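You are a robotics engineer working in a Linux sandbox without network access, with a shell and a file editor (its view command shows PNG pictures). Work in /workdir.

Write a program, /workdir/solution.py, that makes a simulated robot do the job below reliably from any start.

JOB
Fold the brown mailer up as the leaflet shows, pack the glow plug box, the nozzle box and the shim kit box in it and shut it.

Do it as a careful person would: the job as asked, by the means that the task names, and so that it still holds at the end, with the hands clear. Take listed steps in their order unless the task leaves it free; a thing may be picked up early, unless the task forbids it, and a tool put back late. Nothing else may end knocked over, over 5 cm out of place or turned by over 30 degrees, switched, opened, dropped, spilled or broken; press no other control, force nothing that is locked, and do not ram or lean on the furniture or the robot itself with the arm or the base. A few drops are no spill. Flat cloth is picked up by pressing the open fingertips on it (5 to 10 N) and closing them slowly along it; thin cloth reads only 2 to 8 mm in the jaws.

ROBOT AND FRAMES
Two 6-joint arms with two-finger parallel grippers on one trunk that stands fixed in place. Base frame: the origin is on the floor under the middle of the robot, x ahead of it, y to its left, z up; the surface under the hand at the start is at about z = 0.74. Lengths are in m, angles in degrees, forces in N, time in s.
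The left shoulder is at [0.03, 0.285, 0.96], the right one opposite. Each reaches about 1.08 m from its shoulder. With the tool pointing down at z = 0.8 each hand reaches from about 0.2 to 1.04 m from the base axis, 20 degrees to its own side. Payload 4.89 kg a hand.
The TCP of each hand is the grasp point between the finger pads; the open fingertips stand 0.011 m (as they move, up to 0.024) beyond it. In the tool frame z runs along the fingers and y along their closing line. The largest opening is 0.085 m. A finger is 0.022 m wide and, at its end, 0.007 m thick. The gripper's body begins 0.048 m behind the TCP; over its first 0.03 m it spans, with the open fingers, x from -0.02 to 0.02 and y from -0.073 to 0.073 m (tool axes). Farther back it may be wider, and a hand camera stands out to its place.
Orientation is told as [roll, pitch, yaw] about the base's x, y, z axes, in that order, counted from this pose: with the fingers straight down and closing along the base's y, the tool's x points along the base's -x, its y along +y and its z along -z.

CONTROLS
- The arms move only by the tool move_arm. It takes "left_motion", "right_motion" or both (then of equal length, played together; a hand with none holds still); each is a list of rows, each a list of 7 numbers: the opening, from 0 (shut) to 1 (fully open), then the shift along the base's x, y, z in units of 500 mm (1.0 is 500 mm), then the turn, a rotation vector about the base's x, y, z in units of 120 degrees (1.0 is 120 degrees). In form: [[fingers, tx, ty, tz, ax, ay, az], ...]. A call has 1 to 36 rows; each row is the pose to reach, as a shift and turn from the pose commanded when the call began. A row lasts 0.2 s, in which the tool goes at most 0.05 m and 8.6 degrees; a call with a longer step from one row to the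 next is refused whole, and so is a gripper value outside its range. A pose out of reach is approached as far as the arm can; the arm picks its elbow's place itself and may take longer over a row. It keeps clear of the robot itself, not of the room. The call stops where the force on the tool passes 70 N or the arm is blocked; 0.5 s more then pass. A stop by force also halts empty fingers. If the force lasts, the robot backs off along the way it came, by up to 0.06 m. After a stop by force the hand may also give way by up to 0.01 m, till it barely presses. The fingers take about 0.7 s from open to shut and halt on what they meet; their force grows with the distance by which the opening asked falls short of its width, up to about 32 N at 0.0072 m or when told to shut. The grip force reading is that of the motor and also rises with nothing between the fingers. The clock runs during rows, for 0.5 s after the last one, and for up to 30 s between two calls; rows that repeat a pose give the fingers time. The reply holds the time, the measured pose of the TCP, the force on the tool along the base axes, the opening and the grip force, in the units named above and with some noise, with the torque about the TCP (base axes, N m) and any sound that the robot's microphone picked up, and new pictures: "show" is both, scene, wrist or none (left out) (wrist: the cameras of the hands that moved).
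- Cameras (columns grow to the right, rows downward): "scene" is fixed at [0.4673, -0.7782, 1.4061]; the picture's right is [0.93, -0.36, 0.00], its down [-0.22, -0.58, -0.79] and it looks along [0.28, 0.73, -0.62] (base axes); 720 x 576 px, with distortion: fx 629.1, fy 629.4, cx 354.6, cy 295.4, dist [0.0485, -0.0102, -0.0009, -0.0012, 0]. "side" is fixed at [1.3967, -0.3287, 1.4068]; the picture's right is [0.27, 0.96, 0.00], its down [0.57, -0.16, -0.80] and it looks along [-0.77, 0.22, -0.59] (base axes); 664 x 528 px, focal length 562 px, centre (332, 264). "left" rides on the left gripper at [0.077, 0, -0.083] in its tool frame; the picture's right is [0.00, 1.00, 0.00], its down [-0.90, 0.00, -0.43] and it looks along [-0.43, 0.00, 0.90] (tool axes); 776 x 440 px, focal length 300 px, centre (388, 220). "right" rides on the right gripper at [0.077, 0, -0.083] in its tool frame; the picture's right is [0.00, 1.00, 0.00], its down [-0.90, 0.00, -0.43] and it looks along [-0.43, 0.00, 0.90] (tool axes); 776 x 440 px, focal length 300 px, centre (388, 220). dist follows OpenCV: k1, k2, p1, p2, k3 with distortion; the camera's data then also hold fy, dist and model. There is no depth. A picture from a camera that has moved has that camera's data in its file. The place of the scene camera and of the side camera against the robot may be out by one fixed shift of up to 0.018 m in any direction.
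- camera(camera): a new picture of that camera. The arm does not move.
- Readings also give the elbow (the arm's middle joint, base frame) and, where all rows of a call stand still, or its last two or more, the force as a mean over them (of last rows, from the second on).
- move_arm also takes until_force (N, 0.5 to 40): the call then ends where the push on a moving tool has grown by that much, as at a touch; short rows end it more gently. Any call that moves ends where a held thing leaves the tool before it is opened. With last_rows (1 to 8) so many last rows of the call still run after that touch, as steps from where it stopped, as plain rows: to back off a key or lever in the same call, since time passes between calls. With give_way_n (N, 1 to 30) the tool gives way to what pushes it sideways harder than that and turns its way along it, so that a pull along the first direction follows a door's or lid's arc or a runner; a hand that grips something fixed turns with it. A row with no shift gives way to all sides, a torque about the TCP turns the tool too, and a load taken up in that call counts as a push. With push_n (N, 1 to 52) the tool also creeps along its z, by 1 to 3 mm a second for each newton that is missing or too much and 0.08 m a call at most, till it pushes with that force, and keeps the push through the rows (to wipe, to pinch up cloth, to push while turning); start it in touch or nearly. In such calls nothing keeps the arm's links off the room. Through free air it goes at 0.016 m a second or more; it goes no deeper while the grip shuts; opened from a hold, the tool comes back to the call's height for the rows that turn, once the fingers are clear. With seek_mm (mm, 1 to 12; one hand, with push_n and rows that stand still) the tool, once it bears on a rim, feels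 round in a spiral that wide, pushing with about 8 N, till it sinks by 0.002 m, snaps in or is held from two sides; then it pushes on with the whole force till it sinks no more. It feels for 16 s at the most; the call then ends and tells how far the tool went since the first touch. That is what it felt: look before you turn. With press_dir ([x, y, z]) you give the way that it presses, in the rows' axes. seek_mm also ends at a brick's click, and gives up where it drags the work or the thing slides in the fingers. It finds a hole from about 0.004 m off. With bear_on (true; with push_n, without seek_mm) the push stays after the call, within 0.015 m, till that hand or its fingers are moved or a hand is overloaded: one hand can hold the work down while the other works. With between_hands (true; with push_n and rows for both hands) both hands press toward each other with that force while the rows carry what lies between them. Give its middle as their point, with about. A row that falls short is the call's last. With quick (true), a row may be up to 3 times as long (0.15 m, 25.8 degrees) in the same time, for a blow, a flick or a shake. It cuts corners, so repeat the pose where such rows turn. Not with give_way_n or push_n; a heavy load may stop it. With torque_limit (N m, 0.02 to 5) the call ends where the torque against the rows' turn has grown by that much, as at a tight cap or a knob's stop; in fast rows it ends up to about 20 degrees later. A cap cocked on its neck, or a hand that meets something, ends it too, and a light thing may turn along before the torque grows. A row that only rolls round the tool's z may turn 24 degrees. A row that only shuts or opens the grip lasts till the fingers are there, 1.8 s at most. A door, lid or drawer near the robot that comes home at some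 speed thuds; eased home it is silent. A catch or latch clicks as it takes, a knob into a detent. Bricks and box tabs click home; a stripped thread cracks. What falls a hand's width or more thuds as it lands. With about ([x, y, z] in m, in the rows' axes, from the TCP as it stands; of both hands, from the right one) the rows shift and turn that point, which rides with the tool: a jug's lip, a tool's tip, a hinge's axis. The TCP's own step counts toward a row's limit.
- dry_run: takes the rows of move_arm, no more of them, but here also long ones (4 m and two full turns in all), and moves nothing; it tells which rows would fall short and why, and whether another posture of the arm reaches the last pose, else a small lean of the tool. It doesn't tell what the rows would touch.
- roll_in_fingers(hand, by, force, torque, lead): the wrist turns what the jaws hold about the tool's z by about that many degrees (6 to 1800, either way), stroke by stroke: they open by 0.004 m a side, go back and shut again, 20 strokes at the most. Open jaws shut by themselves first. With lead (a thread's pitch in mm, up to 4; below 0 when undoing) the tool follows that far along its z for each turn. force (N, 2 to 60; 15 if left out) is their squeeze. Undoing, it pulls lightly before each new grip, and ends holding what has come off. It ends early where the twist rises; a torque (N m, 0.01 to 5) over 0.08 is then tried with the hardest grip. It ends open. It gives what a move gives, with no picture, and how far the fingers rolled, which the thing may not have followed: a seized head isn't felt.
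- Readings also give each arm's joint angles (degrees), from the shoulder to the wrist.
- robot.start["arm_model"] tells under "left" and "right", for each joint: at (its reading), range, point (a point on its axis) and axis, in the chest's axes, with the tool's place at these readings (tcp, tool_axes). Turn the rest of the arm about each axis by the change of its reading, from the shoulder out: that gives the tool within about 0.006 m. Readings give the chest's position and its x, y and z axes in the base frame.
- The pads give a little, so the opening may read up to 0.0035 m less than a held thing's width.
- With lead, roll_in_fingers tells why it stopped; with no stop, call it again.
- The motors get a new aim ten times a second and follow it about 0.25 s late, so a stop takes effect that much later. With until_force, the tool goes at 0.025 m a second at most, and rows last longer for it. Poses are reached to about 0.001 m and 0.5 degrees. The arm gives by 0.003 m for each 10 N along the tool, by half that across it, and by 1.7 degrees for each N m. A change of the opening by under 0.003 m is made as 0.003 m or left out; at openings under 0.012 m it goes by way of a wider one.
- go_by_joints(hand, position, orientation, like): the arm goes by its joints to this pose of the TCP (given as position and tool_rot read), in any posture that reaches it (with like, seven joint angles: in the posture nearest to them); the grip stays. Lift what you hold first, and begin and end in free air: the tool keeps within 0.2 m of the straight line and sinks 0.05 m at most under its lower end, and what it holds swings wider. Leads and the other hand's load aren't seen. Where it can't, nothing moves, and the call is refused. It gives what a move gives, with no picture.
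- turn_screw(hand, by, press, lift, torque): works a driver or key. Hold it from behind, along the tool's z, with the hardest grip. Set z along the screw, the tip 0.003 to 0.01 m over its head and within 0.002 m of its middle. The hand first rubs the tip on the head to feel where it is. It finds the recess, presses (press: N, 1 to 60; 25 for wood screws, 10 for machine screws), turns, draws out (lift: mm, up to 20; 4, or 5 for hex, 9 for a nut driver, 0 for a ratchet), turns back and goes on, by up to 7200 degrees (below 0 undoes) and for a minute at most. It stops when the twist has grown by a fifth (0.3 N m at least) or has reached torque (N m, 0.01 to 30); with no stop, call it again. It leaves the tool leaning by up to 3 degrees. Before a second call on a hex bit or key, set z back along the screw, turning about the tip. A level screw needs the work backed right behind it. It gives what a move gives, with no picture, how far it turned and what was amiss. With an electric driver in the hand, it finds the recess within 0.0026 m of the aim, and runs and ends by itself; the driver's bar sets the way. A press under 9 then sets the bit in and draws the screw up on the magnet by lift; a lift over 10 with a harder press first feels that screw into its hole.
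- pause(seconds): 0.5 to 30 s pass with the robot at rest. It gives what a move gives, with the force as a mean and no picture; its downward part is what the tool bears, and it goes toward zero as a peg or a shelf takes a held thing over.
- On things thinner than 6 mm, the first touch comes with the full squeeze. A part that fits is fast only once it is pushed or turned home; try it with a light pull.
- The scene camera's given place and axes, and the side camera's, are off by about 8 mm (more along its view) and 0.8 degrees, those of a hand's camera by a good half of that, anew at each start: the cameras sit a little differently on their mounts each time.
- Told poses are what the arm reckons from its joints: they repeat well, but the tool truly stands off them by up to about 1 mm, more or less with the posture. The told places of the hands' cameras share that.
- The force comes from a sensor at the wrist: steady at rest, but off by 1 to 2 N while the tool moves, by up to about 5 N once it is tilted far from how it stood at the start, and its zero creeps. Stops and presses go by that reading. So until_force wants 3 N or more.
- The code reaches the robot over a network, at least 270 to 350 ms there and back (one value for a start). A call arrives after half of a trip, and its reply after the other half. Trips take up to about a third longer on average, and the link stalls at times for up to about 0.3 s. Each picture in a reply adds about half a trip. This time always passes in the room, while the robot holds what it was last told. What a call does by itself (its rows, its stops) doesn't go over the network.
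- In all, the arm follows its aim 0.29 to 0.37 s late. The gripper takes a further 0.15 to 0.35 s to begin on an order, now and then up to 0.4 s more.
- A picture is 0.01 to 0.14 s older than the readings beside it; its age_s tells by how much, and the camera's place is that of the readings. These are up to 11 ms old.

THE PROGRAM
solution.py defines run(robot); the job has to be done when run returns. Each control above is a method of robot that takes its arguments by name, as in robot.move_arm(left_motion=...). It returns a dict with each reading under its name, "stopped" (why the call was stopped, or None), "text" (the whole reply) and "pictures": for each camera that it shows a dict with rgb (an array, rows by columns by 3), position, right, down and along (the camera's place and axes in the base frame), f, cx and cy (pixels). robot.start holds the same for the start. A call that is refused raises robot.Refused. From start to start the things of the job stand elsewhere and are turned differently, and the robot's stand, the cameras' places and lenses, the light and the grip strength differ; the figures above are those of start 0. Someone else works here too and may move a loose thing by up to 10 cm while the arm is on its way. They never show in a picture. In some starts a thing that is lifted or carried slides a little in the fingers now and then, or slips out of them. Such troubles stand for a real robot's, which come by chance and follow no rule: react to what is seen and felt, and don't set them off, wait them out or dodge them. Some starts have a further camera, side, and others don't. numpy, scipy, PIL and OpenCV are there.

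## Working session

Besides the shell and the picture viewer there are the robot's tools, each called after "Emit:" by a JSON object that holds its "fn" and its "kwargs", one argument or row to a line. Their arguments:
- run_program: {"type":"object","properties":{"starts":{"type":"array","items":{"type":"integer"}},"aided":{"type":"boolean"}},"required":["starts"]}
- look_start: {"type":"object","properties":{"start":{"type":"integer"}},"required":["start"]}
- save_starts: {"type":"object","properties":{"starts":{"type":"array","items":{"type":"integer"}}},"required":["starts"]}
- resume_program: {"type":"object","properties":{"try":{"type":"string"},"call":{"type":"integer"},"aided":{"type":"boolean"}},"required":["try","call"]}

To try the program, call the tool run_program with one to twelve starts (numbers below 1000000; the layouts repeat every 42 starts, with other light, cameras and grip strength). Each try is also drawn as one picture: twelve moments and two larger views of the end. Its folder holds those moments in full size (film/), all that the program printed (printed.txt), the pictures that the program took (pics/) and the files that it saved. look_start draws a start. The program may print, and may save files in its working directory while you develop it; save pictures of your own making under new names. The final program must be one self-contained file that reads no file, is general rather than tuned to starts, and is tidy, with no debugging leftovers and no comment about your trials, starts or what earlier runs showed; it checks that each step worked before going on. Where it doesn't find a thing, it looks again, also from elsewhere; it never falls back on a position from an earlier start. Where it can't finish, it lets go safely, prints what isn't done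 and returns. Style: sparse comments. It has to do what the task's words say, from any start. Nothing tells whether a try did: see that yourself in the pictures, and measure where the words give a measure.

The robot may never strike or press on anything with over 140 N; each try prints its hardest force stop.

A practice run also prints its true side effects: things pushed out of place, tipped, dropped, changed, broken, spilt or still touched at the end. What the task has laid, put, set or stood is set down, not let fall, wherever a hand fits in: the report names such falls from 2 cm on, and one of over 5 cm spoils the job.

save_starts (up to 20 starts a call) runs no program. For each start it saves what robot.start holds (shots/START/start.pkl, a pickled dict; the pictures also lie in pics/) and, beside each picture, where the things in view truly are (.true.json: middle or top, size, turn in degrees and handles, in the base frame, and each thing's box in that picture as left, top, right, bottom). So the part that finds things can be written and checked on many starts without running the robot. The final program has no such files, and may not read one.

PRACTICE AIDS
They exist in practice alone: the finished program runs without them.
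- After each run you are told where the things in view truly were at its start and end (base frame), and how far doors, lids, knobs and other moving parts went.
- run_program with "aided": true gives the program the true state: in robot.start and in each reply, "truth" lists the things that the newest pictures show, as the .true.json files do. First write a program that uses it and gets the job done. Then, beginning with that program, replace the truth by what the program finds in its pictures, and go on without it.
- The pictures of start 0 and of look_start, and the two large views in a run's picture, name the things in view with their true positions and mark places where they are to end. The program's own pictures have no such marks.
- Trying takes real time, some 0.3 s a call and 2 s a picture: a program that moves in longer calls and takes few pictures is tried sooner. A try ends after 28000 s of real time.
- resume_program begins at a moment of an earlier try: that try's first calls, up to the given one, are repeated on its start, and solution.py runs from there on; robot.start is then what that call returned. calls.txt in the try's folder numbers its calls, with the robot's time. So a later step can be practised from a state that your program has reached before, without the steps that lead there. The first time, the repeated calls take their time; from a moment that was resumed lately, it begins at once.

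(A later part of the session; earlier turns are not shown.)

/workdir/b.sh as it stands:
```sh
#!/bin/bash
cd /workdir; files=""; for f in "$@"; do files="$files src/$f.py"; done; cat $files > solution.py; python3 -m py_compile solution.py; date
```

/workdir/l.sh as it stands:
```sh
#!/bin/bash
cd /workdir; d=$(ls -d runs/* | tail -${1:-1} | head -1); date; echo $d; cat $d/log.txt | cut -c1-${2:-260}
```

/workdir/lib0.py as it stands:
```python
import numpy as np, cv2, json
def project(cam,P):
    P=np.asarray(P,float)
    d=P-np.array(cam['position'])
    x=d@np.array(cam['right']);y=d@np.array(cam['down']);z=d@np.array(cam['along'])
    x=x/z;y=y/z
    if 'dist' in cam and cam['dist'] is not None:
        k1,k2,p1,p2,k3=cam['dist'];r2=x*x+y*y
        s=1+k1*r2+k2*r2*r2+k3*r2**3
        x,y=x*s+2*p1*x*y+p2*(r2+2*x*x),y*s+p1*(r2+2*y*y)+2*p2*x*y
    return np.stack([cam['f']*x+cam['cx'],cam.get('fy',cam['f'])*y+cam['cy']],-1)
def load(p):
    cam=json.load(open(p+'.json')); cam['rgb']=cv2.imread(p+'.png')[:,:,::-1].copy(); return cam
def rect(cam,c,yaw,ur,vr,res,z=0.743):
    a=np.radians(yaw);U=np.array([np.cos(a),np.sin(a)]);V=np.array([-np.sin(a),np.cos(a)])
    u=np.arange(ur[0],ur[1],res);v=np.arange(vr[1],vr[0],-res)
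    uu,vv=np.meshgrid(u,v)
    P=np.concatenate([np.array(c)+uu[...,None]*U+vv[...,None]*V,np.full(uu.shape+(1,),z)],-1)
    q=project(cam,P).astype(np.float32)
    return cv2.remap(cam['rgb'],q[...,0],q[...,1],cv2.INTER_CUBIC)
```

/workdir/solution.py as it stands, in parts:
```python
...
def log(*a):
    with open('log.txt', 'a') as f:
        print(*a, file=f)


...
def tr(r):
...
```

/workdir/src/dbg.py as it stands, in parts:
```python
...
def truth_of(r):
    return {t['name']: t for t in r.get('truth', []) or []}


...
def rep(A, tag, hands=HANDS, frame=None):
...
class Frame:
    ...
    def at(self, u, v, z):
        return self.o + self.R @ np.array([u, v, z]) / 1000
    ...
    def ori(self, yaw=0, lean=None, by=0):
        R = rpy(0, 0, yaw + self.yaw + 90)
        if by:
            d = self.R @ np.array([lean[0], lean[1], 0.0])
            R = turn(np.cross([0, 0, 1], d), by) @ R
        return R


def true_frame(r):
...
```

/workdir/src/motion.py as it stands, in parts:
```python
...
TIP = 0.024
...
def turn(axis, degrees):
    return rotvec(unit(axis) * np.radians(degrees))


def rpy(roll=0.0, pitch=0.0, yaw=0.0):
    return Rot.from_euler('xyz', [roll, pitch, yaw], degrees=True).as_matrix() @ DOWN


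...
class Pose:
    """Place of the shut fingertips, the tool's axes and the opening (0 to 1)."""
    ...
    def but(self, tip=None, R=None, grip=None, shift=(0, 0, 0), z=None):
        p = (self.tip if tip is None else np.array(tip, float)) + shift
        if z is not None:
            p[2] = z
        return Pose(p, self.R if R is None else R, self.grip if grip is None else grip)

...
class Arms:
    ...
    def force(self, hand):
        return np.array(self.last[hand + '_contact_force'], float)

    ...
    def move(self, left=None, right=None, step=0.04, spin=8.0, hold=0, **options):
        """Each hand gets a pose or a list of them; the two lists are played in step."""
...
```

Emit:
{"fn": "run_program", "kwargs": {
  "starts": [2],
  "aided": true
}}

```text
start 2: the program ran to its end; ended at 34 s after 20 calls; force stops 0; side effects: pk mailer is still touched; picture: runs/007_start2/film.png
truly, at the start (base frame, m): brown mailer middle [0.675, -0.012, 0.741], turned -89.0 degrees; glow plug box middle [0.867, 0.306, 0.748], turned -140.0 degrees; brown mailer inside top [0.679, -0.012, 0.743], turned -89.0 degrees; nozzle box middle [0.775, -0.348, 0.748], turned -82.0 degrees; shim kit box middle [0.614, -0.314, 0.748], turned 80.0 degrees; brown mailer left front ear middle [0.581, 0.106, 0.741], turned to -0.0 degrees (shut 90.0, open 0.0); brown mailer left inner wall middle [0.67, 0.202, 0.741], turned to 0.0 degrees (shut 90.0, open 0.0); brown mailer left wall top middle [0.671, 0.163, 0.741], turned to 0.0 degrees (shut 90.0, open 0.0); brown mailer left outer wall middle [0.672, 0.123, 0.741], turned to -0.0 degrees (shut 90.0, open 0.0); brown mailer right inner wall middle [0.68, -0.226, 0.741], turned to 0.0 degrees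 (shut 90.0, open 0.0); brown mailer right wall top middle [0.679, -0.187, 0.741], turned to 0.0 degrees (shut 90.0, open 0.0); brown mailer front wall middle [0.582, -0.014, 0.741], turned to -0.0 degrees (shut 90.0, open 0.0); brown mailer right outer wall middle [0.678, -0.147, 0.741], turned to -0.0 degrees (shut 90.0, open 0.0); brown mailer left back ear middle [0.764, 0.11, 0.741], turned to 0.0 degrees (shut 90.0, open 0.0); brown mailer right front ear middle [0.586, -0.134, 0.741], turned to -0.0 degrees (shut 90.0, open 0.0); brown mailer right back ear middle [0.769, -0.13, 0.741], turned to 0.0 degrees (shut 90.0, open 0.0)
truly, at the end (base frame, m): brown mailer middle [0.678, -0.012, 0.741], turned -88.0 degrees; glow plug box middle [0.867, 0.306, 0.748], turned -140.0 degrees; brown mailer inside top [0.682, -0.012, 0.743], turned -88.0 degrees; nozzle box middle [0.775, -0.348, 0.748], turned -82.0 degrees; shim kit box middle [0.614, -0.314, 0.748], turned 80.0 degrees; brown mailer left outer wall middle [0.673, 0.123, 0.742], turned to 0.0 degrees (shut 90.0, open 0.0); brown mailer front wall middle [0.586, -0.016, 0.742], turned to 0.3 degrees (shut 90.0, open 0.0); brown mailer right front ear middle [0.592, -0.136, 0.742], turned to 0.0 degrees (shut 90.0, open 0.0); brown mailer left back ear middle [0.765, 0.112, 0.742], turned to 0.0 degrees (shut 90.0, open 0.0); brown mailer left wall top middle [0.671, 0.163, 0.742], turned to -0.0 degrees (shut 90.0, open 0.0); brown mailer back wall middle [0.771, -0.008, 0.742], turned to 0.0 degrees (shut 90.0, open 0.0); brown mailer left front ear middle [0.582, 0.104, 0.742], turned to 0.0 degrees (shut 90.0, open 0.0); brown mailer left inner wall middle [0.669, 0.202, 0.742], turned to -0.0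 degrees (shut 90.0, open 0.0); brown mailer right outer wall middle [0.684, -0.147, 0.741], turned to -0.0 degrees (shut 90.0, open 0.0); brown mailer left lid wing middle [0.857, 0.11, 0.742], turned to 0.0 degrees (shut 90.0, open 0.0); brown mailer right wall top middle [0.686, -0.187, 0.741], turned to 0.0 degrees (shut 90.0, open 0.0)
truly, parts that move: brown mailer left front ear turns from 90 (shut) to 0 (open) degrees: -0 at the start, -0 to -0 on the way, 0 at the end; brown mailer left inner wall turns from 90 (shut) to 0 (open) degrees: 0 at the start, 0 to 0 on the way, -0 at the end; brown mailer left wall top turns from 90 (shut) to 0 (open) degrees: 0 at the start, 0 to 0 on the way, -0 at the end; brown mailer left outer wall turns from 90 (shut) to 0 (open) degrees: -0 at the start, -0 to -0 on the way, 0 at the end; brown mailer right inner wall turns from 90 (shut) to 0 (open) degrees: 0 at the start, 0 to 0 on the way, 0 at the end; brown mailer right wall top turns from 90 (shut) to 0 (open) degrees: 0 at the start, 0 to 0 on the way, 0 at the end; brown mailer front wall turns from 90 (shut) to 0 (open) degrees: -0 at the start, -0 to 0.3 on the way, 0.3 at the end; brown mailer right outer wall turns from 90 (shut) to 0 (open) degrees: -0 at the start, -0 to -0 on the way, -0 at the end
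```

```bash
cd /workdir; ./l.sh
```

```text
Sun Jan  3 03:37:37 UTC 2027
runs/007_start2
bear t=8 L[-60.1   9.6   2.2] F[-1.9 -6.3 25.6] w0.0 R[  55.2 -143.6    6.5] F[-0.1 -0.1 -0.1] w0.0
pre -141.0 t=11 L[-60.1   9.6   2.2] F[-2.1 -6.1 25.4] w0.0 R[  54.9 -141.1    1.5] F[ 0.2  0.1 -0.4] w0.0
pre -140.3 t=13 L[-60.1   9.6   2.2] F[-2.  -5.9 25.2] w0.0 R[  54.9 -141.1    1.5] F[ 0.1 -0.4 -0.2] w0.0
pre -139.6 t=14 L[-60.    9.7   2.2] F[-2.1 -5.8 25.5] w0.0 R[  55.2 -140.6    1.3] F[ 0.1 -2.2 -0.1] w0.0
pre -138.9 t=16 L[-60.   10.2   2.2] F[-2.3 -4.5 25. ] w0.0 R[  55.5 -139.5    1.7] F[ 0.1 -2.7 -0.3] w0.0
pre -138.2 t=17 L[-60.   10.2   2.2] F[-2.1 -4.5 25.2] w0.0 R[  55.5 -139.5    1.7] F[-0.1 -2.6 -0.2] w0.0
pre -137.5 t=19 L[-60.1  10.9   2.1] F[-2.1 -3.7 25. ] w0.0 R[  55.6 -139.     1. ] F[ 1.  -4.6  0.6] w0.0
pre -136.8 t=20 L[-60.1  11.1   2.1] F[-2.1 -3.3 24.8] w0.0 R[  55.3 -138.5    1.1] F[ 0.6 -4.7  0. ] w0.0
pre -136.1 t=22 L[-60.   11.3   2.1] F[-2.  -2.8 24.7] w0.0 R[  55.8 -137.9    1.4] F[-0.4 -4.2 -0.6] w0.0
pre -135.4 t=23 L[-60.   11.4   2.1] F[-2.  -2.2 24.6] w0.0 R[  55.5 -137.6    1.4] F[ 0.5 -4.4 -0.2] w0.0
pre -134.7 t=25 L[-60.1  11.7   2.3] F[-1.8 -1.5 24.5] w0.0 R[  55.3 -136.5    1.3] F[ 0.5 -5.2  0. ] w0.0
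a2 t=26 R[  55.7 -134.8    3.6] F[-0.  -0.2 -0.4] w0.0
a5 t=28 R[  55.  -134.9    7.8] F[ 0.1 -0.3 -0.3] w0.0
a10 t=30 R[  55.5 -134.    13.8] F[-0.  -0.2 -0.4] w0.0 ||  | M [0.678, -0.012, 0.741] -88 t0
a20 t=32 R[  55.5 -130.8   26.3] F[-0.3  0.1 -0.5] w0.0
a30 t=34 R[  55.5 -125.2   37.9] F[-0.1 -0.2 -0.7] w0.0 ||  | M [0.678, -0.012, 0.741] -88 t0
```

```bash
cd /workdir; cat > src/e3.py <<'EOF'


def run(robot):
    A = Arms(robot)
    M = true_frame(robot.start)
    Rl = rpy(-90, 0, 0) 
    Rl = Rl @ turn([0, 1, 0], 25.5)
    def cam_at(c):
        return Pose(np.array(c) - Rl @ [0.077, 0, -0.083] + TIP * Rl[:, 2], Rl, 1.0)
    P = Pose([0.65, -0.10, 0.95], rpy(0, 0, 0), 0)
    A.move(left=cam_at([0.65, 0.16, 1.06]), right=P, hold=3)
    robot.camera(camera='left')
    A.move(right=P.but(R=rpy(0, 0, 90)), hold=1); robot.camera(camera='left')
    A.move(right=P.but(R=rpy(0, 0, 90), grip=1), hold=4); robot.camera(camera='left')
    A.move(right=P.but(R=rpy(0, 0, 90), grip=0.55), hold=4); robot.camera(camera='left')
    A.move(left=cam_at([0.65, 0.035, 0.96]), right=P.but(R=rpy(0, 0, 90), grip=0.3), hold=3); robot.camera(camera='left')
    A.move(right=P.but(R=rpy(0, 0, 0), grip=0), hold=3); robot.camera(camera='left')
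    A.move(left=cam_at([0.65, 0.16, 1.06]))
    H = Pose(M.at(0, 45, 8), M.ori(0, (-1, 0.3), 20))
    L = Pose(M.at(30, -143, 6), M.ori(0))
    A.move(left=H.but(z=0.95), right=L.but(z=0.9))
    A.move(left=H, right=L)
    A.move(left=H.but(z=0.735), step=0.002, until_force=4)
    A.move(left=[A.aim['left']] * 8, push_n=30, bear_on=True, press_dir=[0, 0, -1])
    rep(A, 'bear', frame=M)
    A.move(right=L.but(z=0.735), step=0.001, until_force=3)
    rep(A, 'table', frame=M)
    A.move(right=[A.aim['right']] * 8, push_n=6, press_dir=(M.R @ [0, 1, 0]).tolist())
    rep(A, 'push', frame=M)
    for dz in (2, 4, 8, 12):
        A.move(right=A.aim['right'].but(shift=[0, 0, dz / 1000]), step=0.001, hold=2, push_n=6, press_dir=(M.R @ [0, 1, 0]).tolist(), show='scene')
        rep(A, 'up', frame=M)
        if truth_of(A.last)['brown mailer front wall']['now'] < 1.5 and dz > 2:
            return
EOF
./b.sh motion dbg e3
```

```text
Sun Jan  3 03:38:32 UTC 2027
```

Emit:
{"fn": "run_program", "kwargs": {
  "starts": [2],
  "aided": true
}}

```text
start 2: the program ran to its end; ended at 43 s after 21 calls; force stops 0; side effects: pk mailer is still touched; pk mailer front is still touched; picture: runs/008_start2/film.png
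truly, at the start (base frame, m): brown mailer middle [0.675, -0.012, 0.741], turned -89.0 degrees; glow plug box middle [0.867, 0.306, 0.748], turned -140.0 degrees; brown mailer inside top [0.679, -0.012, 0.743], turned -89.0 degrees; nozzle box middle [0.775, -0.348, 0.748], turned -82.0 degrees; shim kit box middle [0.614, -0.314, 0.748], turned 80.0 degrees; brown mailer left front ear middle [0.581, 0.106, 0.741], turned to -0.0 degrees (shut 90.0, open 0.0); brown mailer left inner wall middle [0.67, 0.202, 0.741], turned to 0.0 degrees (shut 90.0, open 0.0); brown mailer left wall top middle [0.671, 0.163, 0.741], turned to 0.0 degrees (shut 90.0, open 0.0); brown mailer left outer wall middle [0.672, 0.123, 0.741], turned to -0.0 degrees (shut 90.0, open 0.0); brown mailer right inner wall middle [0.68, -0.226, 0.741], turned to 0.0 degrees (shut 90.0, open 0.0); brown mailer right wall top middle [0.679, -0.187, 0.741], turned to 0.0 degrees (shut 90.0, open 0.0); brown mailer front wall middle [0.582, -0.014, 0.741], turned to -0.0 degrees (shut 90.0, open 0.0); brown mailer right outer wall middle [0.678, -0.147, 0.741], turned to -0.0 degrees (shut 90.0, open 0.0); brown mailer left back ear middle [0.764, 0.11, 0.741], turned to 0.0 degrees (shut 90.0, open 0.0); brown mailer right front ear middle [0.586, -0.134, 0.741], turned to -0.0 degrees (shut 90.0, open 0.0); brown mailer right back ear middle [0.769, -0.13, 0.741], turned to 0.0 degrees (shut 90.0, open 0.0)
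truly, at the end (base frame, m): brown mailer middle [0.677, -0.012, 0.743], turned -89.0 degrees; glow plug box middle [0.867, 0.306, 0.748], turned -140.0 degrees; brown mailer inside top [0.681, -0.012, 0.744], turned -89.0 degrees; nozzle box middle [0.775, -0.348, 0.748], turned -82.0 degrees; shim kit box middle [0.614, -0.314, 0.748], turned 80.0 degrees; brown mailer back wall middle [0.77, -0.01, 0.741], turned to 1.1 degrees (shut 90.0, open 0.0); brown mailer front wall middle [0.585, -0.014, 0.745], turned to 1.0 degrees (shut 90.0, open 0.0); brown mailer right front ear middle [0.588, -0.134, 0.745], turned to 0.0 degrees (shut 90.0, open 0.0); brown mailer left back ear middle [0.766, 0.11, 0.742], turned to 0.0 degrees (shut 90.0, open 0.0); brown mailer right back ear middle [0.772, -0.13, 0.742], turned to 0.0 degrees (shut 90.0, open 0.0); brown mailer left outer wall middle [0.674, 0.123, 0.743], turned to 0.1 degrees (shut 90.0, open 0.0); brown mailer lid middle [0.862, -0.008, 0.742], turned to -0.0 degrees (shut 90.0, open 0.0); brown mailer right outer wall middle [0.68, -0.147, 0.743], turned to 0.1 degrees (shut 90.0, open 0.0); brown mailer left front ear middle [0.583, 0.106, 0.745], turned to -0.0 degrees (shut 90.0, open 0.0); brown mailer left wall top middle [0.673, 0.163, 0.743], turned to -0.0 degrees (shut 90.0, open 0.0); brown mailer left lid wing middle [0.859, 0.106, 0.742], turned to 0.0 degrees (shut 90.0, open 0.0)
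truly, parts that move: brown mailer left front ear turns from 90 (shut) to 0 (open) degrees: -0 at the start, -0 to -0 on the way, -0 at the end; brown mailer left inner wall turns from 90 (shut) to 0 (open) degrees: 0 at the start, 0 to 0 on the way, 0 at the end; brown mailer left wall top turns from 90 (shut) to 0 (open) degrees: 0 at the start, 0 to 0 on the way, -0 at the end; brown mailer left outer wall turns from 90 (shut) to 0 (open) degrees: -0 at the start, -0 to 0.1 on the way, 0.1 at the end; brown mailer right inner wall turns from 90 (shut) to 0 (open) degrees: 0 at the start, 0 to 0 on the way, 0 at the end; brown mailer right wall top turns from 90 (shut) to 0 (open) degrees: 0 at the start, 0 to 0 on the way, 0 at the end; brown mailer front wall turns from 90 (shut) to 0 (open) degrees: -0 at the start, -0 to 1 on the way, 1 at the end; brown mailer right outer wall turns from 90 (shut) to 0 (open) degrees: -0 at the start, -0 to 0.1 on the way, 0.1 at the end
```

```bash
cd /workdir; ./l.sh; ls runs/008_start2/pics
```

```text
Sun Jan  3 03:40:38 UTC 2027
runs/008_start2
bear t=33 L[ 0.  44.6  2.8] F[ -3.8 -10.3  30.3] w0.0 R[  30.  -143.7    6.7] F[ 0.1 -0.   0.2] w0.0
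table t=36 L[ 0.1 44.7  2.8] F[-3.6 -9.8 30.2] w0.0 R[  30.4 -143.9   -0.1] F[-0.2 -0.8  1.6] w0.0 STOP:row 10 (right hand): the force on the tool changed by as mu
push t=38 L[ 0.1 45.8  2.9] F[-3.7 -7.3 29.6] w0.0 R[  30.2 -139.3   -0.1] F[ 0.9 -5.2  2.6] w0.0
up t=40 L[ 0.2 46.4  2.9] F[-3.  -5.9 29.6] w0.0 R[  30.6 -138.8    1.2] F[ 1.2 -4.2 -0.5] w0.0 ||  | M [0.677, -0.012, 0.742] -89 t0
up t=42 L[ 0.3 46.9  2.9] F[-2.8 -4.4 29. ] w0.0 R[  30.7 -138.4    4.5] F[ 1.3 -4.  -1.1] w0.0 || F=1 B=1 | M [0.677, -0.012, 0.743] -89 t1
000_left.json
000_left.png
000_right.json
000_right.png
000_scene.json
000_scene.png
000_side.json
000_side.png
002_left.json
002_left.png
005_left.json
005_left.png
007_left.json
007_left.png
010_left.json
010_left.png
012_left.json
012_left.png
015_left.json
015_left.png
026_scene.json
026_scene.png
027_scene.json
027_scene.png
```

```bash
cd /workdir; python3 - <<'EOF'
from lib0 import *
ims=[]
def plane(cam,y,xr,zr,res):
    x=np.arange(xr[0],xr[1],res);z=np.arange(zr[1],zr[0],-res)
    xx,zz=np.meshgrid(x,z)
    P=np.stack([0.65+xx,np.full_like(xx,y),0.95+zz],-1)
    q=project(cam,P).astype(np.float32)
    im=cv2.remap(cam['rgb'],q[...,0],q[...,1],cv2.INTER_CUBIC)
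    im=(255*(im/255.)**0.5).astype(np.uint8)
    st=0.02 if res>0.0003 else 0.01
    for u in np.arange(-0.2,0.2,st):
        X=int((u-xr[0])/res); cv2.line(im,(X,im.shape[0]-10),(X,im.shape[0]),(255,0,0),1); cv2.putText(im,'%d'%round(u*1000),(X-8,im.shape[0]-14),0,0.35,(255,0,0))
    for v in np.arange(0,0.4,st):
        Y=int((zr[1]-v)/res); cv2.line(im,(0,Y),(10,Y),(255,0,0),1); cv2.putText(im,'%d'%round(v*1000),(12,Y+4),0,0.35,(255,0,0))
    return im
r='runs/008_start2/pics/'
top=np.hstack([plane(load(r+n+'_left'),-0.1,xr,(-0.02,0.28),0.0005) for n,xr in [('002',(-0.15,0.10)),('005',(-0.1,0.1)),('010',(-0.1,0.1)),('007',(-0.1,0.1))]])
bot=np.hstack([plane(load(r+'012_left'),-0.089,(-0.07,0.07),(-0.015,0.085),0.0002),plane(load(r+'015_left'),-0.093,(-0.07,0.07),(-0.015,0.085),0.0002)])
W=max(top.shape[1],bot.shape[1])
out=np.zeros((top.shape[0]+bot.shape[0],W,3),np.uint8); out[:top.shape[0],:top.shape[1]]=top; out[top.shape[0]:,:bot.shape[1]]=bot
cv2.imwrite('pics/a.png',out[:,:,::-1])
EOF
```

```text
(no output)
```

View /workdir/pics/a.png

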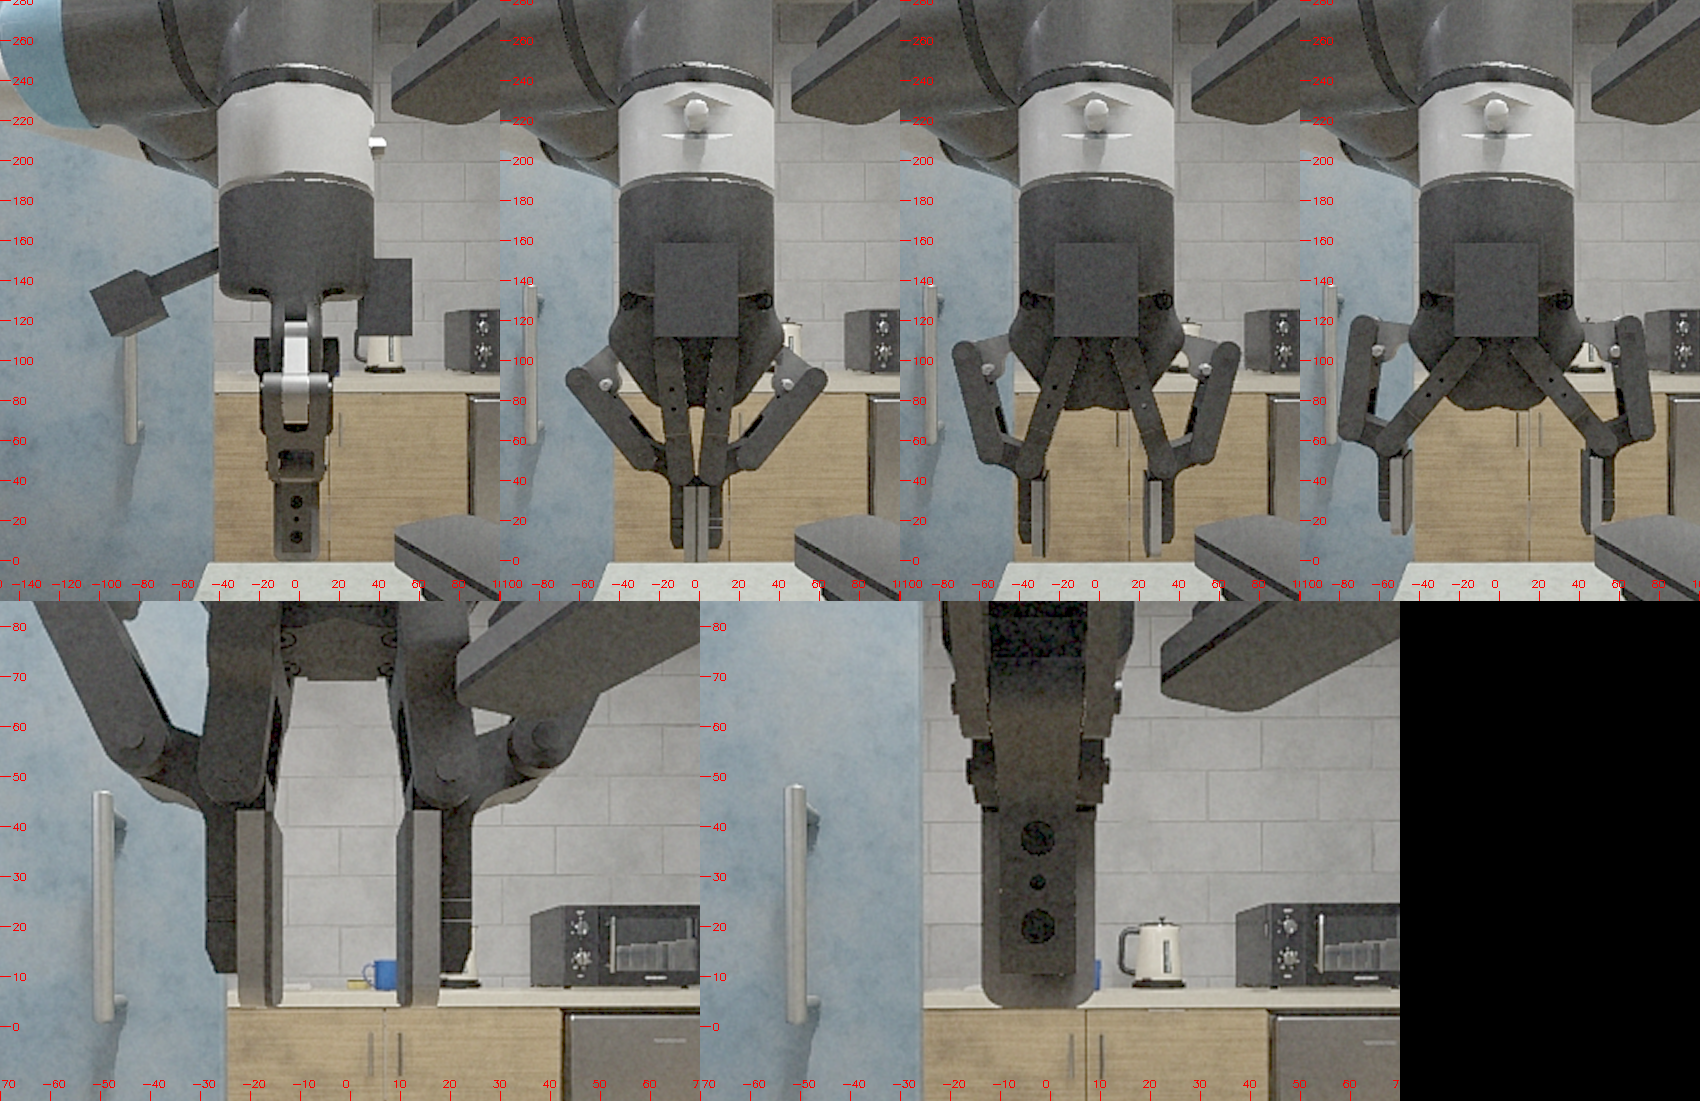

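```bash
cd /workdir
cat > src/e4.py <<'EOF'


def run(robot):
    A = Arms(robot)
    M = true_frame(robot.start)
    H = Pose(M.at(-45, -38, 8), M.ori(0, (0, 1), 25), 0.8)
    L = Pose(M.at(60, -143, 6), M.ori(0))
    A.move(left=H.but(z=0.85), right=L.but(z=0.85))
    A.move(left=H, right=L)
    A.move(left=H.but(z=0.73), step=0.002, until_force=4)
    A.move(left=[A.aim['left']] * 8, push_n=25, bear_on=True, press_dir=[0, 0, -1])
    rep(A, 'bear', frame=M)
    A.move(right=L.but(z=0.735), step=0.001, until_force=3)
    rep(A, 'table', frame=M)
    d = (M.R @ [0, 1, 0]).tolist()
    a = A.aim['right']
    A.move(right=[a] * 6 + [a.but(shift=[0, 0, 0.002 * k]) + 0 if 0 else a.but(shift=M.R @ [0, 0.073 - np.sqrt(0.073**2 - (0.002 * k)**2), 0.002 * k]) for k in range(1, 11)], push_n=5, press_dir=d, hold=1, show='scene')
    rep(A, 'lift', frame=M)
    a = A.aim['right']
    A.move(right=a.but(shift=M.R @ [0, -0.015, 0]), show='scene')
    rep(A, 'rel', frame=M)
    R = M.ori(0, (0, -1), 35)
    P = Pose(M.at(60, -150, 9), R)
    A.move(right=P)
    A.move(right=P.but(tip=M.at(60, -120, 9)), step=0.006, hold=3, show='scene')
    rep(A, 'under', ['right'], frame=M)
    def push(deg, r=55):
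        t = np.radians(deg)
        lean = np.interp(deg, [20, 90, 150], [35, 10, 10])
        R = M.ori(0, (0, -1), lean)
        c = M.at(60, -56.5 - r * np.cos(t) - 1.5 * np.sin(t), 1.5 + r * np.sin(t) - 1.5 * np.cos(t))
        return Pose(c + 0.011 * R[:, 0], R)
    last = 30
    for deg in (45, 70, 90, 105, 120):
        A.move(right=[push(x) for x in np.arange(last, deg + 0.1, 5)], step=0.01, hold=4, show='scene')
        rep(A, 'push%d' % deg, ['right'], frame=M)
        last = max(deg - 40, 20)
        A.move(right=[push(x) for x in np.arange(deg, last - 0.1, -10)], step=0.02, hold=3, show='scene')
        rep(A, 'rel', ['right'], frame=M)
    for k in range(2):
        A.last = robot.pause(seconds=10)
        A.last = robot.camera(camera='scene')
        log(tr(A.last))
EOF
./b.sh motion dbg e4
```

```text
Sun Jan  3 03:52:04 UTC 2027
```

Emit:
{"fn": "run_program", "kwargs": {
  "starts": [2],
  "aided": true
}}

```text
start 2: the program ran to its end; ended at 78 s after 23 calls; force stops 0; side effects: pk mailer is still touched; picture: runs/009_start2/film.png
truly, at the start (base frame, m): brown mailer middle [0.675, -0.012, 0.741], turned -89.0 degrees; glow plug box middle [0.867, 0.306, 0.748], turned -140.0 degrees; brown mailer inside top [0.679, -0.012, 0.743], turned -89.0 degrees; nozzle box middle [0.775, -0.348, 0.748], turned -82.0 degrees; shim kit box middle [0.614, -0.314, 0.748], turned 80.0 degrees; brown mailer left front ear middle [0.581, 0.106, 0.741], turned to -0.0 degrees (shut 90.0, open 0.0); brown mailer left inner wall middle [0.67, 0.202, 0.741], turned to 0.0 degrees (shut 90.0, open 0.0); brown mailer left wall top middle [0.671, 0.163, 0.741], turned to 0.0 degrees (shut 90.0, open 0.0); brown mailer left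 outer wall middle [0.672, 0.123, 0.741], turned to -0.0 degrees (shut 90.0, open 0.0); brown mailer right inner wall middle [0.68, -0.226, 0.741], turned to 0.0 degrees (shut 90.0, open 0.0); brown mailer right wall top middle [0.679, -0.187, 0.741], turned to 0.0 degrees (shut 90.0, open 0.0); brown mailer front wall middle [0.582, -0.014, 0.741], turned to -0.0 degrees (shut 90.0, open 0.0); brown mailer right outer wall middle [0.678, -0.147, 0.741], turned to -0.0 degrees (shut 90.0, open 0.0); brown mailer left back ear middle [0.764, 0.11, 0.741], turned to 0.0 degrees (shut 90.0, open 0.0); brown mailer right front ear middle [0.586, -0.134, 0.741], turned to -0.0 degrees (shut 90.0, open 0.0); brown mailer right back ear middle [0.769, -0.13, 0.741], turned to 0.0 degrees (shut 90.0, open 0.0)
truly, at the end (base frame, m): brown mailer middle [0.677, -0.012, 0.741], turned -88.0 degrees; glow plug box middle [0.867, 0.306, 0.748], turned -140.0 degrees; brown mailer inside top [0.681, -0.012, 0.743], turned -88.0 degrees; nozzle box middle [0.775, -0.348, 0.748], turned -82.0 degrees; shim kit box middle [0.614, -0.314, 0.748], turned 80.0 degrees; brown mailer front wall middle [0.584, -0.015, 0.742], turned to 0.2 degrees (shut 90.0, open 0.0); brown mailer right front ear middle [0.589, -0.135, 0.742], turned to 0.0 degrees (shut 90.0, open 0.0); brown mailer left outer wall middle [0.673, 0.123, 0.742], turned to 0.0 degrees (shut 90.0, open 0.0); brown mailer left front ear middle [0.582, 0.106, 0.742], turned to 0.0 degrees (shut 90.0, open 0.0); brown mailer back wall middle [0.77, -0.009, 0.741], turned to -0.0 degrees (shut 90.0, open 0.0); brown mailer left wall top middle [0.672, 0.163, 0.742], turned to -0.0 degrees (shut 90.0, open 0.0); brown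 mailer right outer wall middle [0.681, -0.147, 0.741], turned to -0.0 degrees (shut 90.0, open 0.0); brown mailer left back ear middle [0.765, 0.111, 0.742], turned to 0.0 degrees (shut 90.0, open 0.0); brown mailer right wall top middle [0.682, -0.187, 0.742], turned to -0.0 degrees (shut 90.0, open 0.0); brown mailer left inner wall middle [0.671, 0.202, 0.742], turned to -0.0 degrees (shut 90.0, open 0.0); brown mailer right inner wall middle [0.683, -0.226, 0.742], turned to -0.0 degrees (shut 90.0, open 0.0)
truly, parts that move: brown mailer left front ear turns from 90 (shut) to 0 (open) degrees: -0 at the start, -0 to -0 on the way, 0 at the end; brown mailer left inner wall turns from 90 (shut) to 0 (open) degrees: 0 at the start, 0 to 0 on the way, -0 at the end; brown mailer left wall top turns from 90 (shut) to 0 (open) degrees: 0 at the start, 0 to 0 on the way, -0 at the end; brown mailer left outer wall turns from 90 (shut) to 0 (open) degrees: -0 at the start, -0 to -0 on the way, 0 at the end; brown mailer right inner wall turns from 90 (shut) to 0 (open) degrees: 0 at the start, 0 to 0 on the way, -0 at the end; brown mailer right wall top turns from 90 (shut) to 0 (open) degrees: 0 at the start, 0 to 0 on the way, -0 at the end; brown mailer front wall turns from 90 (shut) to 0 (open) degrees: -0 at the start, -0 to 0.8 on the way, 0.2 at the end; brown mailer right outer wall turns from 90 (shut) to 0 (open) degrees: -0 at the start, -0 to -0 on the way, -0 at the end
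```

```bash
cd /workdir; ./l.sh
```

```text
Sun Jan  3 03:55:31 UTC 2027
runs/009_start2
bear t=9 L[-44.3 -38.3  -1. ] F[-0.8 -7.4 24.5] w70.1 R[  60.5 -144.     6. ] F[-0.2  0.1  0.2] w0.0
table t=12 L[-44.4 -38.3  -0.9] F[-1.1 -7.3 24.7] w70.1 R[  60.3 -144.2    0. ] F[-0.5  0.2  0. ] w0.0 STOP:row 9 (right hand): the force on the tool changed by as muc
lift t=16 L[-44.5 -37.3  -0.9] F[-1.4 -3.8 24.2] w70.4 R[  59.9 -127.9   19.9] F[-0.4 -0.4 -0.4] w0.0 || F=1 | M [0.677, -0.012, 0.741] -88 t0
rel t=17 L[-44.5 -37.3  -0.9] F[-1.6 -3.7 24.4] w70.4 R[  60.4 -142.7   19.4] F[-0.3  0.5 -0.1] w0.0 || F=1 | M [0.677, -0.012, 0.741] -88 t0
under t=22 R[  60.  -120.1    8.5] F[-0.5 -0.4  0.4] w0.0 ||  | M [0.677, -0.012, 0.741] -88 t0
push45 t=26 R[  60.3 -106.    33.8] F[-0.5 -0.1  0.3] w0.0 ||  | M [0.677, -0.012, 0.741] -88 t0
rel t=28 R[  60.3 -115.6   16.3] F[-0.8  0.3  0.7] w0.0 ||  | M [0.677, -0.012, 0.741] -88 t0
push70 t=32 R[ 60.4 -86.9  48.5] F[-0.5 -0.2  0.3] w0.0 ||  | M [0.677, -0.012, 0.741] -88 t0
rel t=35 R[  60.5 -114.    21.6] F[-0.5  0.5  0.4] w0.0 ||  | M [0.677, -0.012, 0.741] -88 t0
push90 t=39 R[ 60.2 -68.4  53.9] F[-0.1  0.  -0.1] w0.0 ||  | M [0.677, -0.012, 0.741] -88 t0
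rel t=42 R[  59.8 -102.5   37. ] F[-0.2  0.1  0.6] w0.0 ||  | M [0.677, -0.012, 0.741] -88 t0
push105 t=46 R[ 60.1 -54.1  52.2] F[-0.6 -0.5  0. ] w0.0 ||  | M [0.677, -0.012, 0.741] -88 t0
rel t=49 R[ 59.9 -91.   46.3] F[-0.3  0.4  0.1] w0.0 ||  | M [0.677, -0.012, 0.741] -88 t0
push120 t=53 R[ 59.7 -40.8  47.2] F[-0.4 -0.1  0.4] w0.0 ||  | M [0.677, -0.012, 0.741] -88 t0
rel t=56 R[ 60.4 -77.8  52. ] F[-0.3  0.3  0.3] w0.0 ||  | M [0.677, -0.012, 0.741] -88 t0
 | M [0.677, -0.012, 0.741] -88 t0
 | M [0.677, -0.012, 0.741] -88 t0
```

```bash
cd /workdir; cat > src/e4.py <<'EOF'


def run(robot):
    A = Arms(robot)
    M = true_frame(robot.start)
    H = Pose(M.at(-45, -38, 8), M.ori(0, (0, 1), 25), 0.8)
    L = Pose(M.at(60, -143, 6), M.ori(0))
    A.move(left=H.but(z=0.85), right=L.but(z=0.85))
    A.move(left=H)
    A.move(left=H.but(z=0.73), step=0.002, until_force=4)
    A.move(left=[A.aim['left']] * 8, push_n=35, bear_on=True, press_dir=[0, 0, -1])
    rep(A, 'bear', frame=M)
    d = (M.R @ [0, 1, 0]).tolist()
    for name, L, N in [('outer', Pose(M.at(60, -139, 5), M.ori(90)), 8),
                       ('side', Pose(M.at(60, -143, 5), M.ori(0)), 10),
                       ('inner', Pose(M.at(60, -133 + 15, 6), M.ori(90, (0, -1), 10), 0.35), 8)]:
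        A.move(right=L.but(z=0.79))
        A.move(right=L, hold=1)
        A.move(right=L.but(z=0.735), step=0.001, until_force=3)
        rep(A, name + ' table', frame=M)
        A.move(right=[A.aim['right']] * 8, push_n=N, press_dir=d)
        rep(A, 'push', frame=M)
        for dz in (1.5, 1.5, 2, 2, 3):
            A.move(right=A.aim['right'].but(shift=[0, 0, dz / 1000]), hold=2, step=0.001, push_n=N, press_dir=d)
            rep(A, 'up', frame=M)
            if (M.R.T @ A.force('right'))[1] > -2: break
        A.last = robot.camera(camera='scene'); log(tr(A.last))
        A.move(right=A.aim['right'].but(shift=M.R @ [0, -0.01, 0]), show='scene')
        rep(A, 'rel', frame=M)
        A.move(right=[A.aim['right'].but(z=0.79), L.but(z=0.79)])
        if truth_of(A.last).get('brown mailer front wall', {'now': 1})['now'] > 0.5:
            A.move(right=[Pose(M.at(60, -110, 50), M.ori(0)), Pose(M.at(60, -110, 3), M.ori(0)), Pose(M.at(60, -110, 50), M.ori(0))], step=0.015)
EOF
./b.sh motion dbg e4
```

```text
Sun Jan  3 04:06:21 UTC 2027
```

Emit:
{"fn": "run_program", "kwargs": {
  "starts": [2],
  "aided": true
}}

```text
start 2: the program ran to its end; ended at 76 s after 40 calls; force stops 0; side effects: pk mailer is still touched; picture: runs/010_start2/film.png
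truly, at the start (base frame, m): brown mailer middle [0.675, -0.012, 0.741], turned -89.0 degrees; glow plug box middle [0.867, 0.306, 0.748], turned -140.0 degrees; brown mailer inside top [0.679, -0.012, 0.743], turned -89.0 degrees; nozzle box middle [0.775, -0.348, 0.748], turned -82.0 degrees; shim kit box middle [0.614, -0.314, 0.748], turned 80.0 degrees; brown mailer left front ear middle [0.581, 0.106, 0.741], turned to -0.0 degrees (shut 90.0, open 0.0); brown mailer left inner wall middle [0.67, 0.202, 0.741], turned to 0.0 degrees (shut 90.0, open 0.0); brown mailer left wall top middle [0.671, 0.163, 0.741], turned to 0.0 degrees (shut 90.0, open 0.0); brown mailer left outer wall middle [0.672, 0.123, 0.741], turned to -0.0 degrees (shut 90.0, open 0.0); brown mailer right inner wall middle [0.68, -0.226, 0.741], turned to 0.0 degrees (shut 90.0, open 0.0); brown mailer right wall top middle [0.679, -0.187, 0.741], turned to 0.0 degrees (shut 90.0, open 0.0); brown mailer front wall middle [0.582, -0.014, 0.741], turned to -0.0 degrees (shut 90.0, open 0.0); brown mailer right outer wall middle [0.678, -0.147, 0.741], turned to -0.0 degrees (shut 90.0, open 0.0); brown mailer left back ear middle [0.764, 0.11, 0.741], turned to 0.0 degrees (shut 90.0, open 0.0); brown mailer right front ear middle [0.586, -0.134, 0.741], turned to -0.0 degrees (shut 90.0, open 0.0); brown mailer right back ear middle [0.769, -0.13, 0.741], turned to 0.0 degrees (shut 90.0, open 0.0)
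truly, at the end (base frame, m): brown mailer middle [0.682, -0.011, 0.741], turned -86.0 degrees; glow plug box middle [0.867, 0.306, 0.748], turned -140.0 degrees; brown mailer inside top [0.686, -0.011, 0.743], turned -86.0 degrees; nozzle box middle [0.775, -0.348, 0.748], turned -82.0 degrees; shim kit box middle [0.614, -0.314, 0.748], turned 80.0 degrees; brown mailer front wall middle [0.589, -0.017, 0.742], turned to 0.0 degrees (shut 90.0, open 0.0); brown mailer left outer wall middle [0.673, 0.124, 0.742], turned to 0.0 degrees (shut 90.0, open 0.0); brown mailer left front ear middle [0.583, 0.103, 0.742], turned to 0.0 degrees (shut 90.0, open 0.0); brown mailer right front ear middle [0.598, -0.137, 0.742], turned to 0.0 degrees (shut 90.0, open 0.0); brown mailer back wall middle [0.775, -0.005, 0.742], turned to 0.0 degrees (shut 90.0, open 0.0); brown mailer left wall top middle [0.67, 0.164, 0.742], turned to -0.0 degrees (shut 90.0, open 0.0); brown mailer left back ear middle [0.765, 0.115, 0.742], turned to 0.0 degrees (shut 90.0, open 0.0); brown mailer right outer wall middle [0.691, -0.146, 0.742], turned to -0.0 degrees (shut 90.0, open 0.0); brown mailer left inner wall middle [0.668, 0.203, 0.742], turned to -0.0 degrees (shut 90.0, open 0.0); brown mailer right wall top middle [0.693, -0.185, 0.742], turned to -0.0 degrees (shut 90.0, open 0.0); brown mailer right back ear middle [0.781, -0.125, 0.742], turned to 0.0 degrees (shut 90.0, open 0.0)
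truly, parts that move: brown mailer left front ear turns from 90 (shut) to 0 (open) degrees: -0 at the start, -0 to -0 on the way, 0 at the end; brown mailer left inner wall turns from 90 (shut) to 0 (open) degrees: 0 at the start, 0 to 0 on the way, -0 at the end; brown mailer left wall top turns from 90 (shut) to 0 (open) degrees: 0 at the start, 0 to 0 on the way, -0 at the end; brown mailer left outer wall turns from 90 (shut) to 0 (open) degrees: -0 at the start, -0 to -0 on the way, 0 at the end; brown mailer right inner wall turns from 90 (shut) to 0 (open) degrees: 0 at the start, 0 to 0 on the way, -0 at the end; brown mailer right wall top turns from 90 (shut) to 0 (open) degrees: 0 at the start, 0 to 0 on the way, -0 at the end; brown mailer front wall turns from 90 (shut) to 0 (open) degrees: -0 at the start, -0 to 7.2 on the way, 0 at the end; brown mailer right outer wall turns from 90 (shut) to 0 (open) degrees: -0 at the start, -0 to -0 on the way, -0 at the end
```

```bash
cd /workdir; ./l.sh
```

```text
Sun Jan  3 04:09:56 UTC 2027
runs/010_start2
bear t=9 L[-44.5 -38.3  -1.3] F[-0.6 -9.8 34.2] w70.4 R[  60.7 -144.1  110.1] F[-0.1  0.3 -0.2] w0.0
outer table t=17 L[-44.3 -38.2  -1.2] F[-1.  -9.8 35.3] w70.4 R[  60.5 -138.8    0. ] F[-0.8 -1.3  1.8] w0.0 STOP:row 8 (right hand): the force on the tool changed by as muc
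push t=20 L[-44.4 -38.   -1.2] F[-1.1 -8.7 34.7] w70.4 R[  60.8 -134.9   -0.2] F[ 1.5 -6.3  3.8] w0.0
up t=22 L[-44.7 -37.3  -1.1] F[-2.7 -6.6 33.8] w70.4 R[  61.1 -133.3    0.5] F[ 1.5 -5.  -0.1] w0.0
up t=23 L[-44.5 -36.7  -1.2] F[-2.3 -5.3 32.7] w70.4 R[  61.5 -132.     1.6] F[ 1.1 -5.5 -0.9] w0.0
up t=25 L[-44.5 -36.4  -1.5] F[-2.8 -7.  35.8] w70.7 R[  61.3 -131.1    3.5] F[ 2.8 -6.9 -0.1] w0.0
up t=27 L[-44.4 -36.2  -1.6] F[-2.2 -6.5 35.6] w70.7 R[  60.4 -127.7    6.5] F[-0.2  0.1 -0.3] w0.0
F=1 | M [0.678, -0.011, 0.741] -88 t0
rel t=28 L[-44.4 -36.2  -1.6] F[-2.2 -6.  35.4] w70.7 R[  60.9 -137.7    6.2] F[-0.2  0.4 -0.2] w0.0 || F=1 | M [0.678, -0.011, 0.741] -88 t0
side table t=40 L[-44.5 -36.   -1.6] F[-2.3 -5.7 35.3] w70.7 R[  60.1 -142.9   -0.1] F[-0.2  1.   1.3] w0.0 STOP:row 8 (right hand): the force on the tool changed by as muc
push t=42 L[-44.5 -36.   -1.6] F[-2.4 -5.  34.7] w70.7 R[  60.  -135.9   -0.2] F[ 1.3 -9.9  4.3] w0.0
up t=44 L[-44.4 -35.6  -1.5] F[-2.3 -4.2 33.9] w71.0 R[  60.7 -134.5    0.3] F[ 0.9 -7.4 -0.5] w0.0
up t=46 L[-44.5 -35.2  -1.7] F[-2.4 -2.9 33.8] w71.0 R[  61.  -133.2    1.1] F[ 3.3 -7.2 -0.1] w0.0
up t=47 L[-44.6 -35.2  -1.7] F[-2.5 -2.9 33.7] w71.0 R[  61.1 -133.1    2.7] F[ 3.  -8.6 -1.3] w0.0
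up t=49 L[-45.  -34.7  -1.8] F[-3.1 -2.2 32.9] w71.0 R[  61.2 -131.8    5.2] F[ 3.2 -9.8 -0.3] w0.0
up t=51 L[-45.  -34.6  -1.8] F[-2.8 -2.  33.2] w71.0 R[  61.3 -131.5    7.8] F[ 3.2 -9.  -1.8] w0.0
F=7 | M [0.681, -0.011, 0.741] -86 t0
rel t=53 L[-45.  -34.7  -1.8] F[-2.9 -2.  33.5] w71.0 R[  60.2 -136.6    9.6] F[ 0.   0.3 -0.4] w0.0 ||  | M [0.681, -0.011, 0.741] -86 t0
inner table t=61 L[-45.  -34.7  -1.9] F[-3.2 -2.2 34.6] w71.7 R[  59.  -115.7    3.3] F[-0.2  0.1  0.3] w30.1 STOP:row 7 (right hand): the force on the tool changed by as muc
push t=64 L[-45.  -34.7  -1.9] F[-3.1 -1.9 34.1] w71.7 R[  59.5 -104.9    2.7] F[ 1.2 -7.4  0.5] w31.4
up t=65 L[-45.  -34.6  -1.9] F[-3.2 -1.9 34.1] w71.7 R[  59.3 -104.8    3.4] F[ 1.3 -7.9 -0.2] w31.4
up t=67 L[-45.  -34.6  -1.9] F[-3.3 -2.  33.9] w71.7 R[  59.2 -104.2    5.1] F[ 1.1 -7.8 -0.4] w31.4
up t=69 L[-45.  -34.5  -1.9] F[-3.  -1.7 34. ] w71.7 R[  59.5 -104.3    6.3] F[ 1.  -7.4 -0.5] w31.4
up t=70 L[-45.  -34.5  -1.9] F[-3.  -1.5 33.9] w71.7 R[  59.5 -104.1    9.1] F[ 0.8 -7.  -1. ] w31.4
up t=72 L[-45.  -34.5  -1.9] F[-3.  -1.6 33.8] w71.7 R[  59.4 -103.2   11.8] F[ 1.1 -7.3 -1.6] w31.4
F=7 | M [0.682, -0.011, 0.741] -86 t0
rel t=74 L[-45.  -34.4  -1.9] F[-3.3 -1.6 33.8] w71.7 R[  59.1 -110.5   13.1] F[-0.2  0.4 -0.1] w30.1 ||  | M [0.682, -0.011, 0.741] -86 t0
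```

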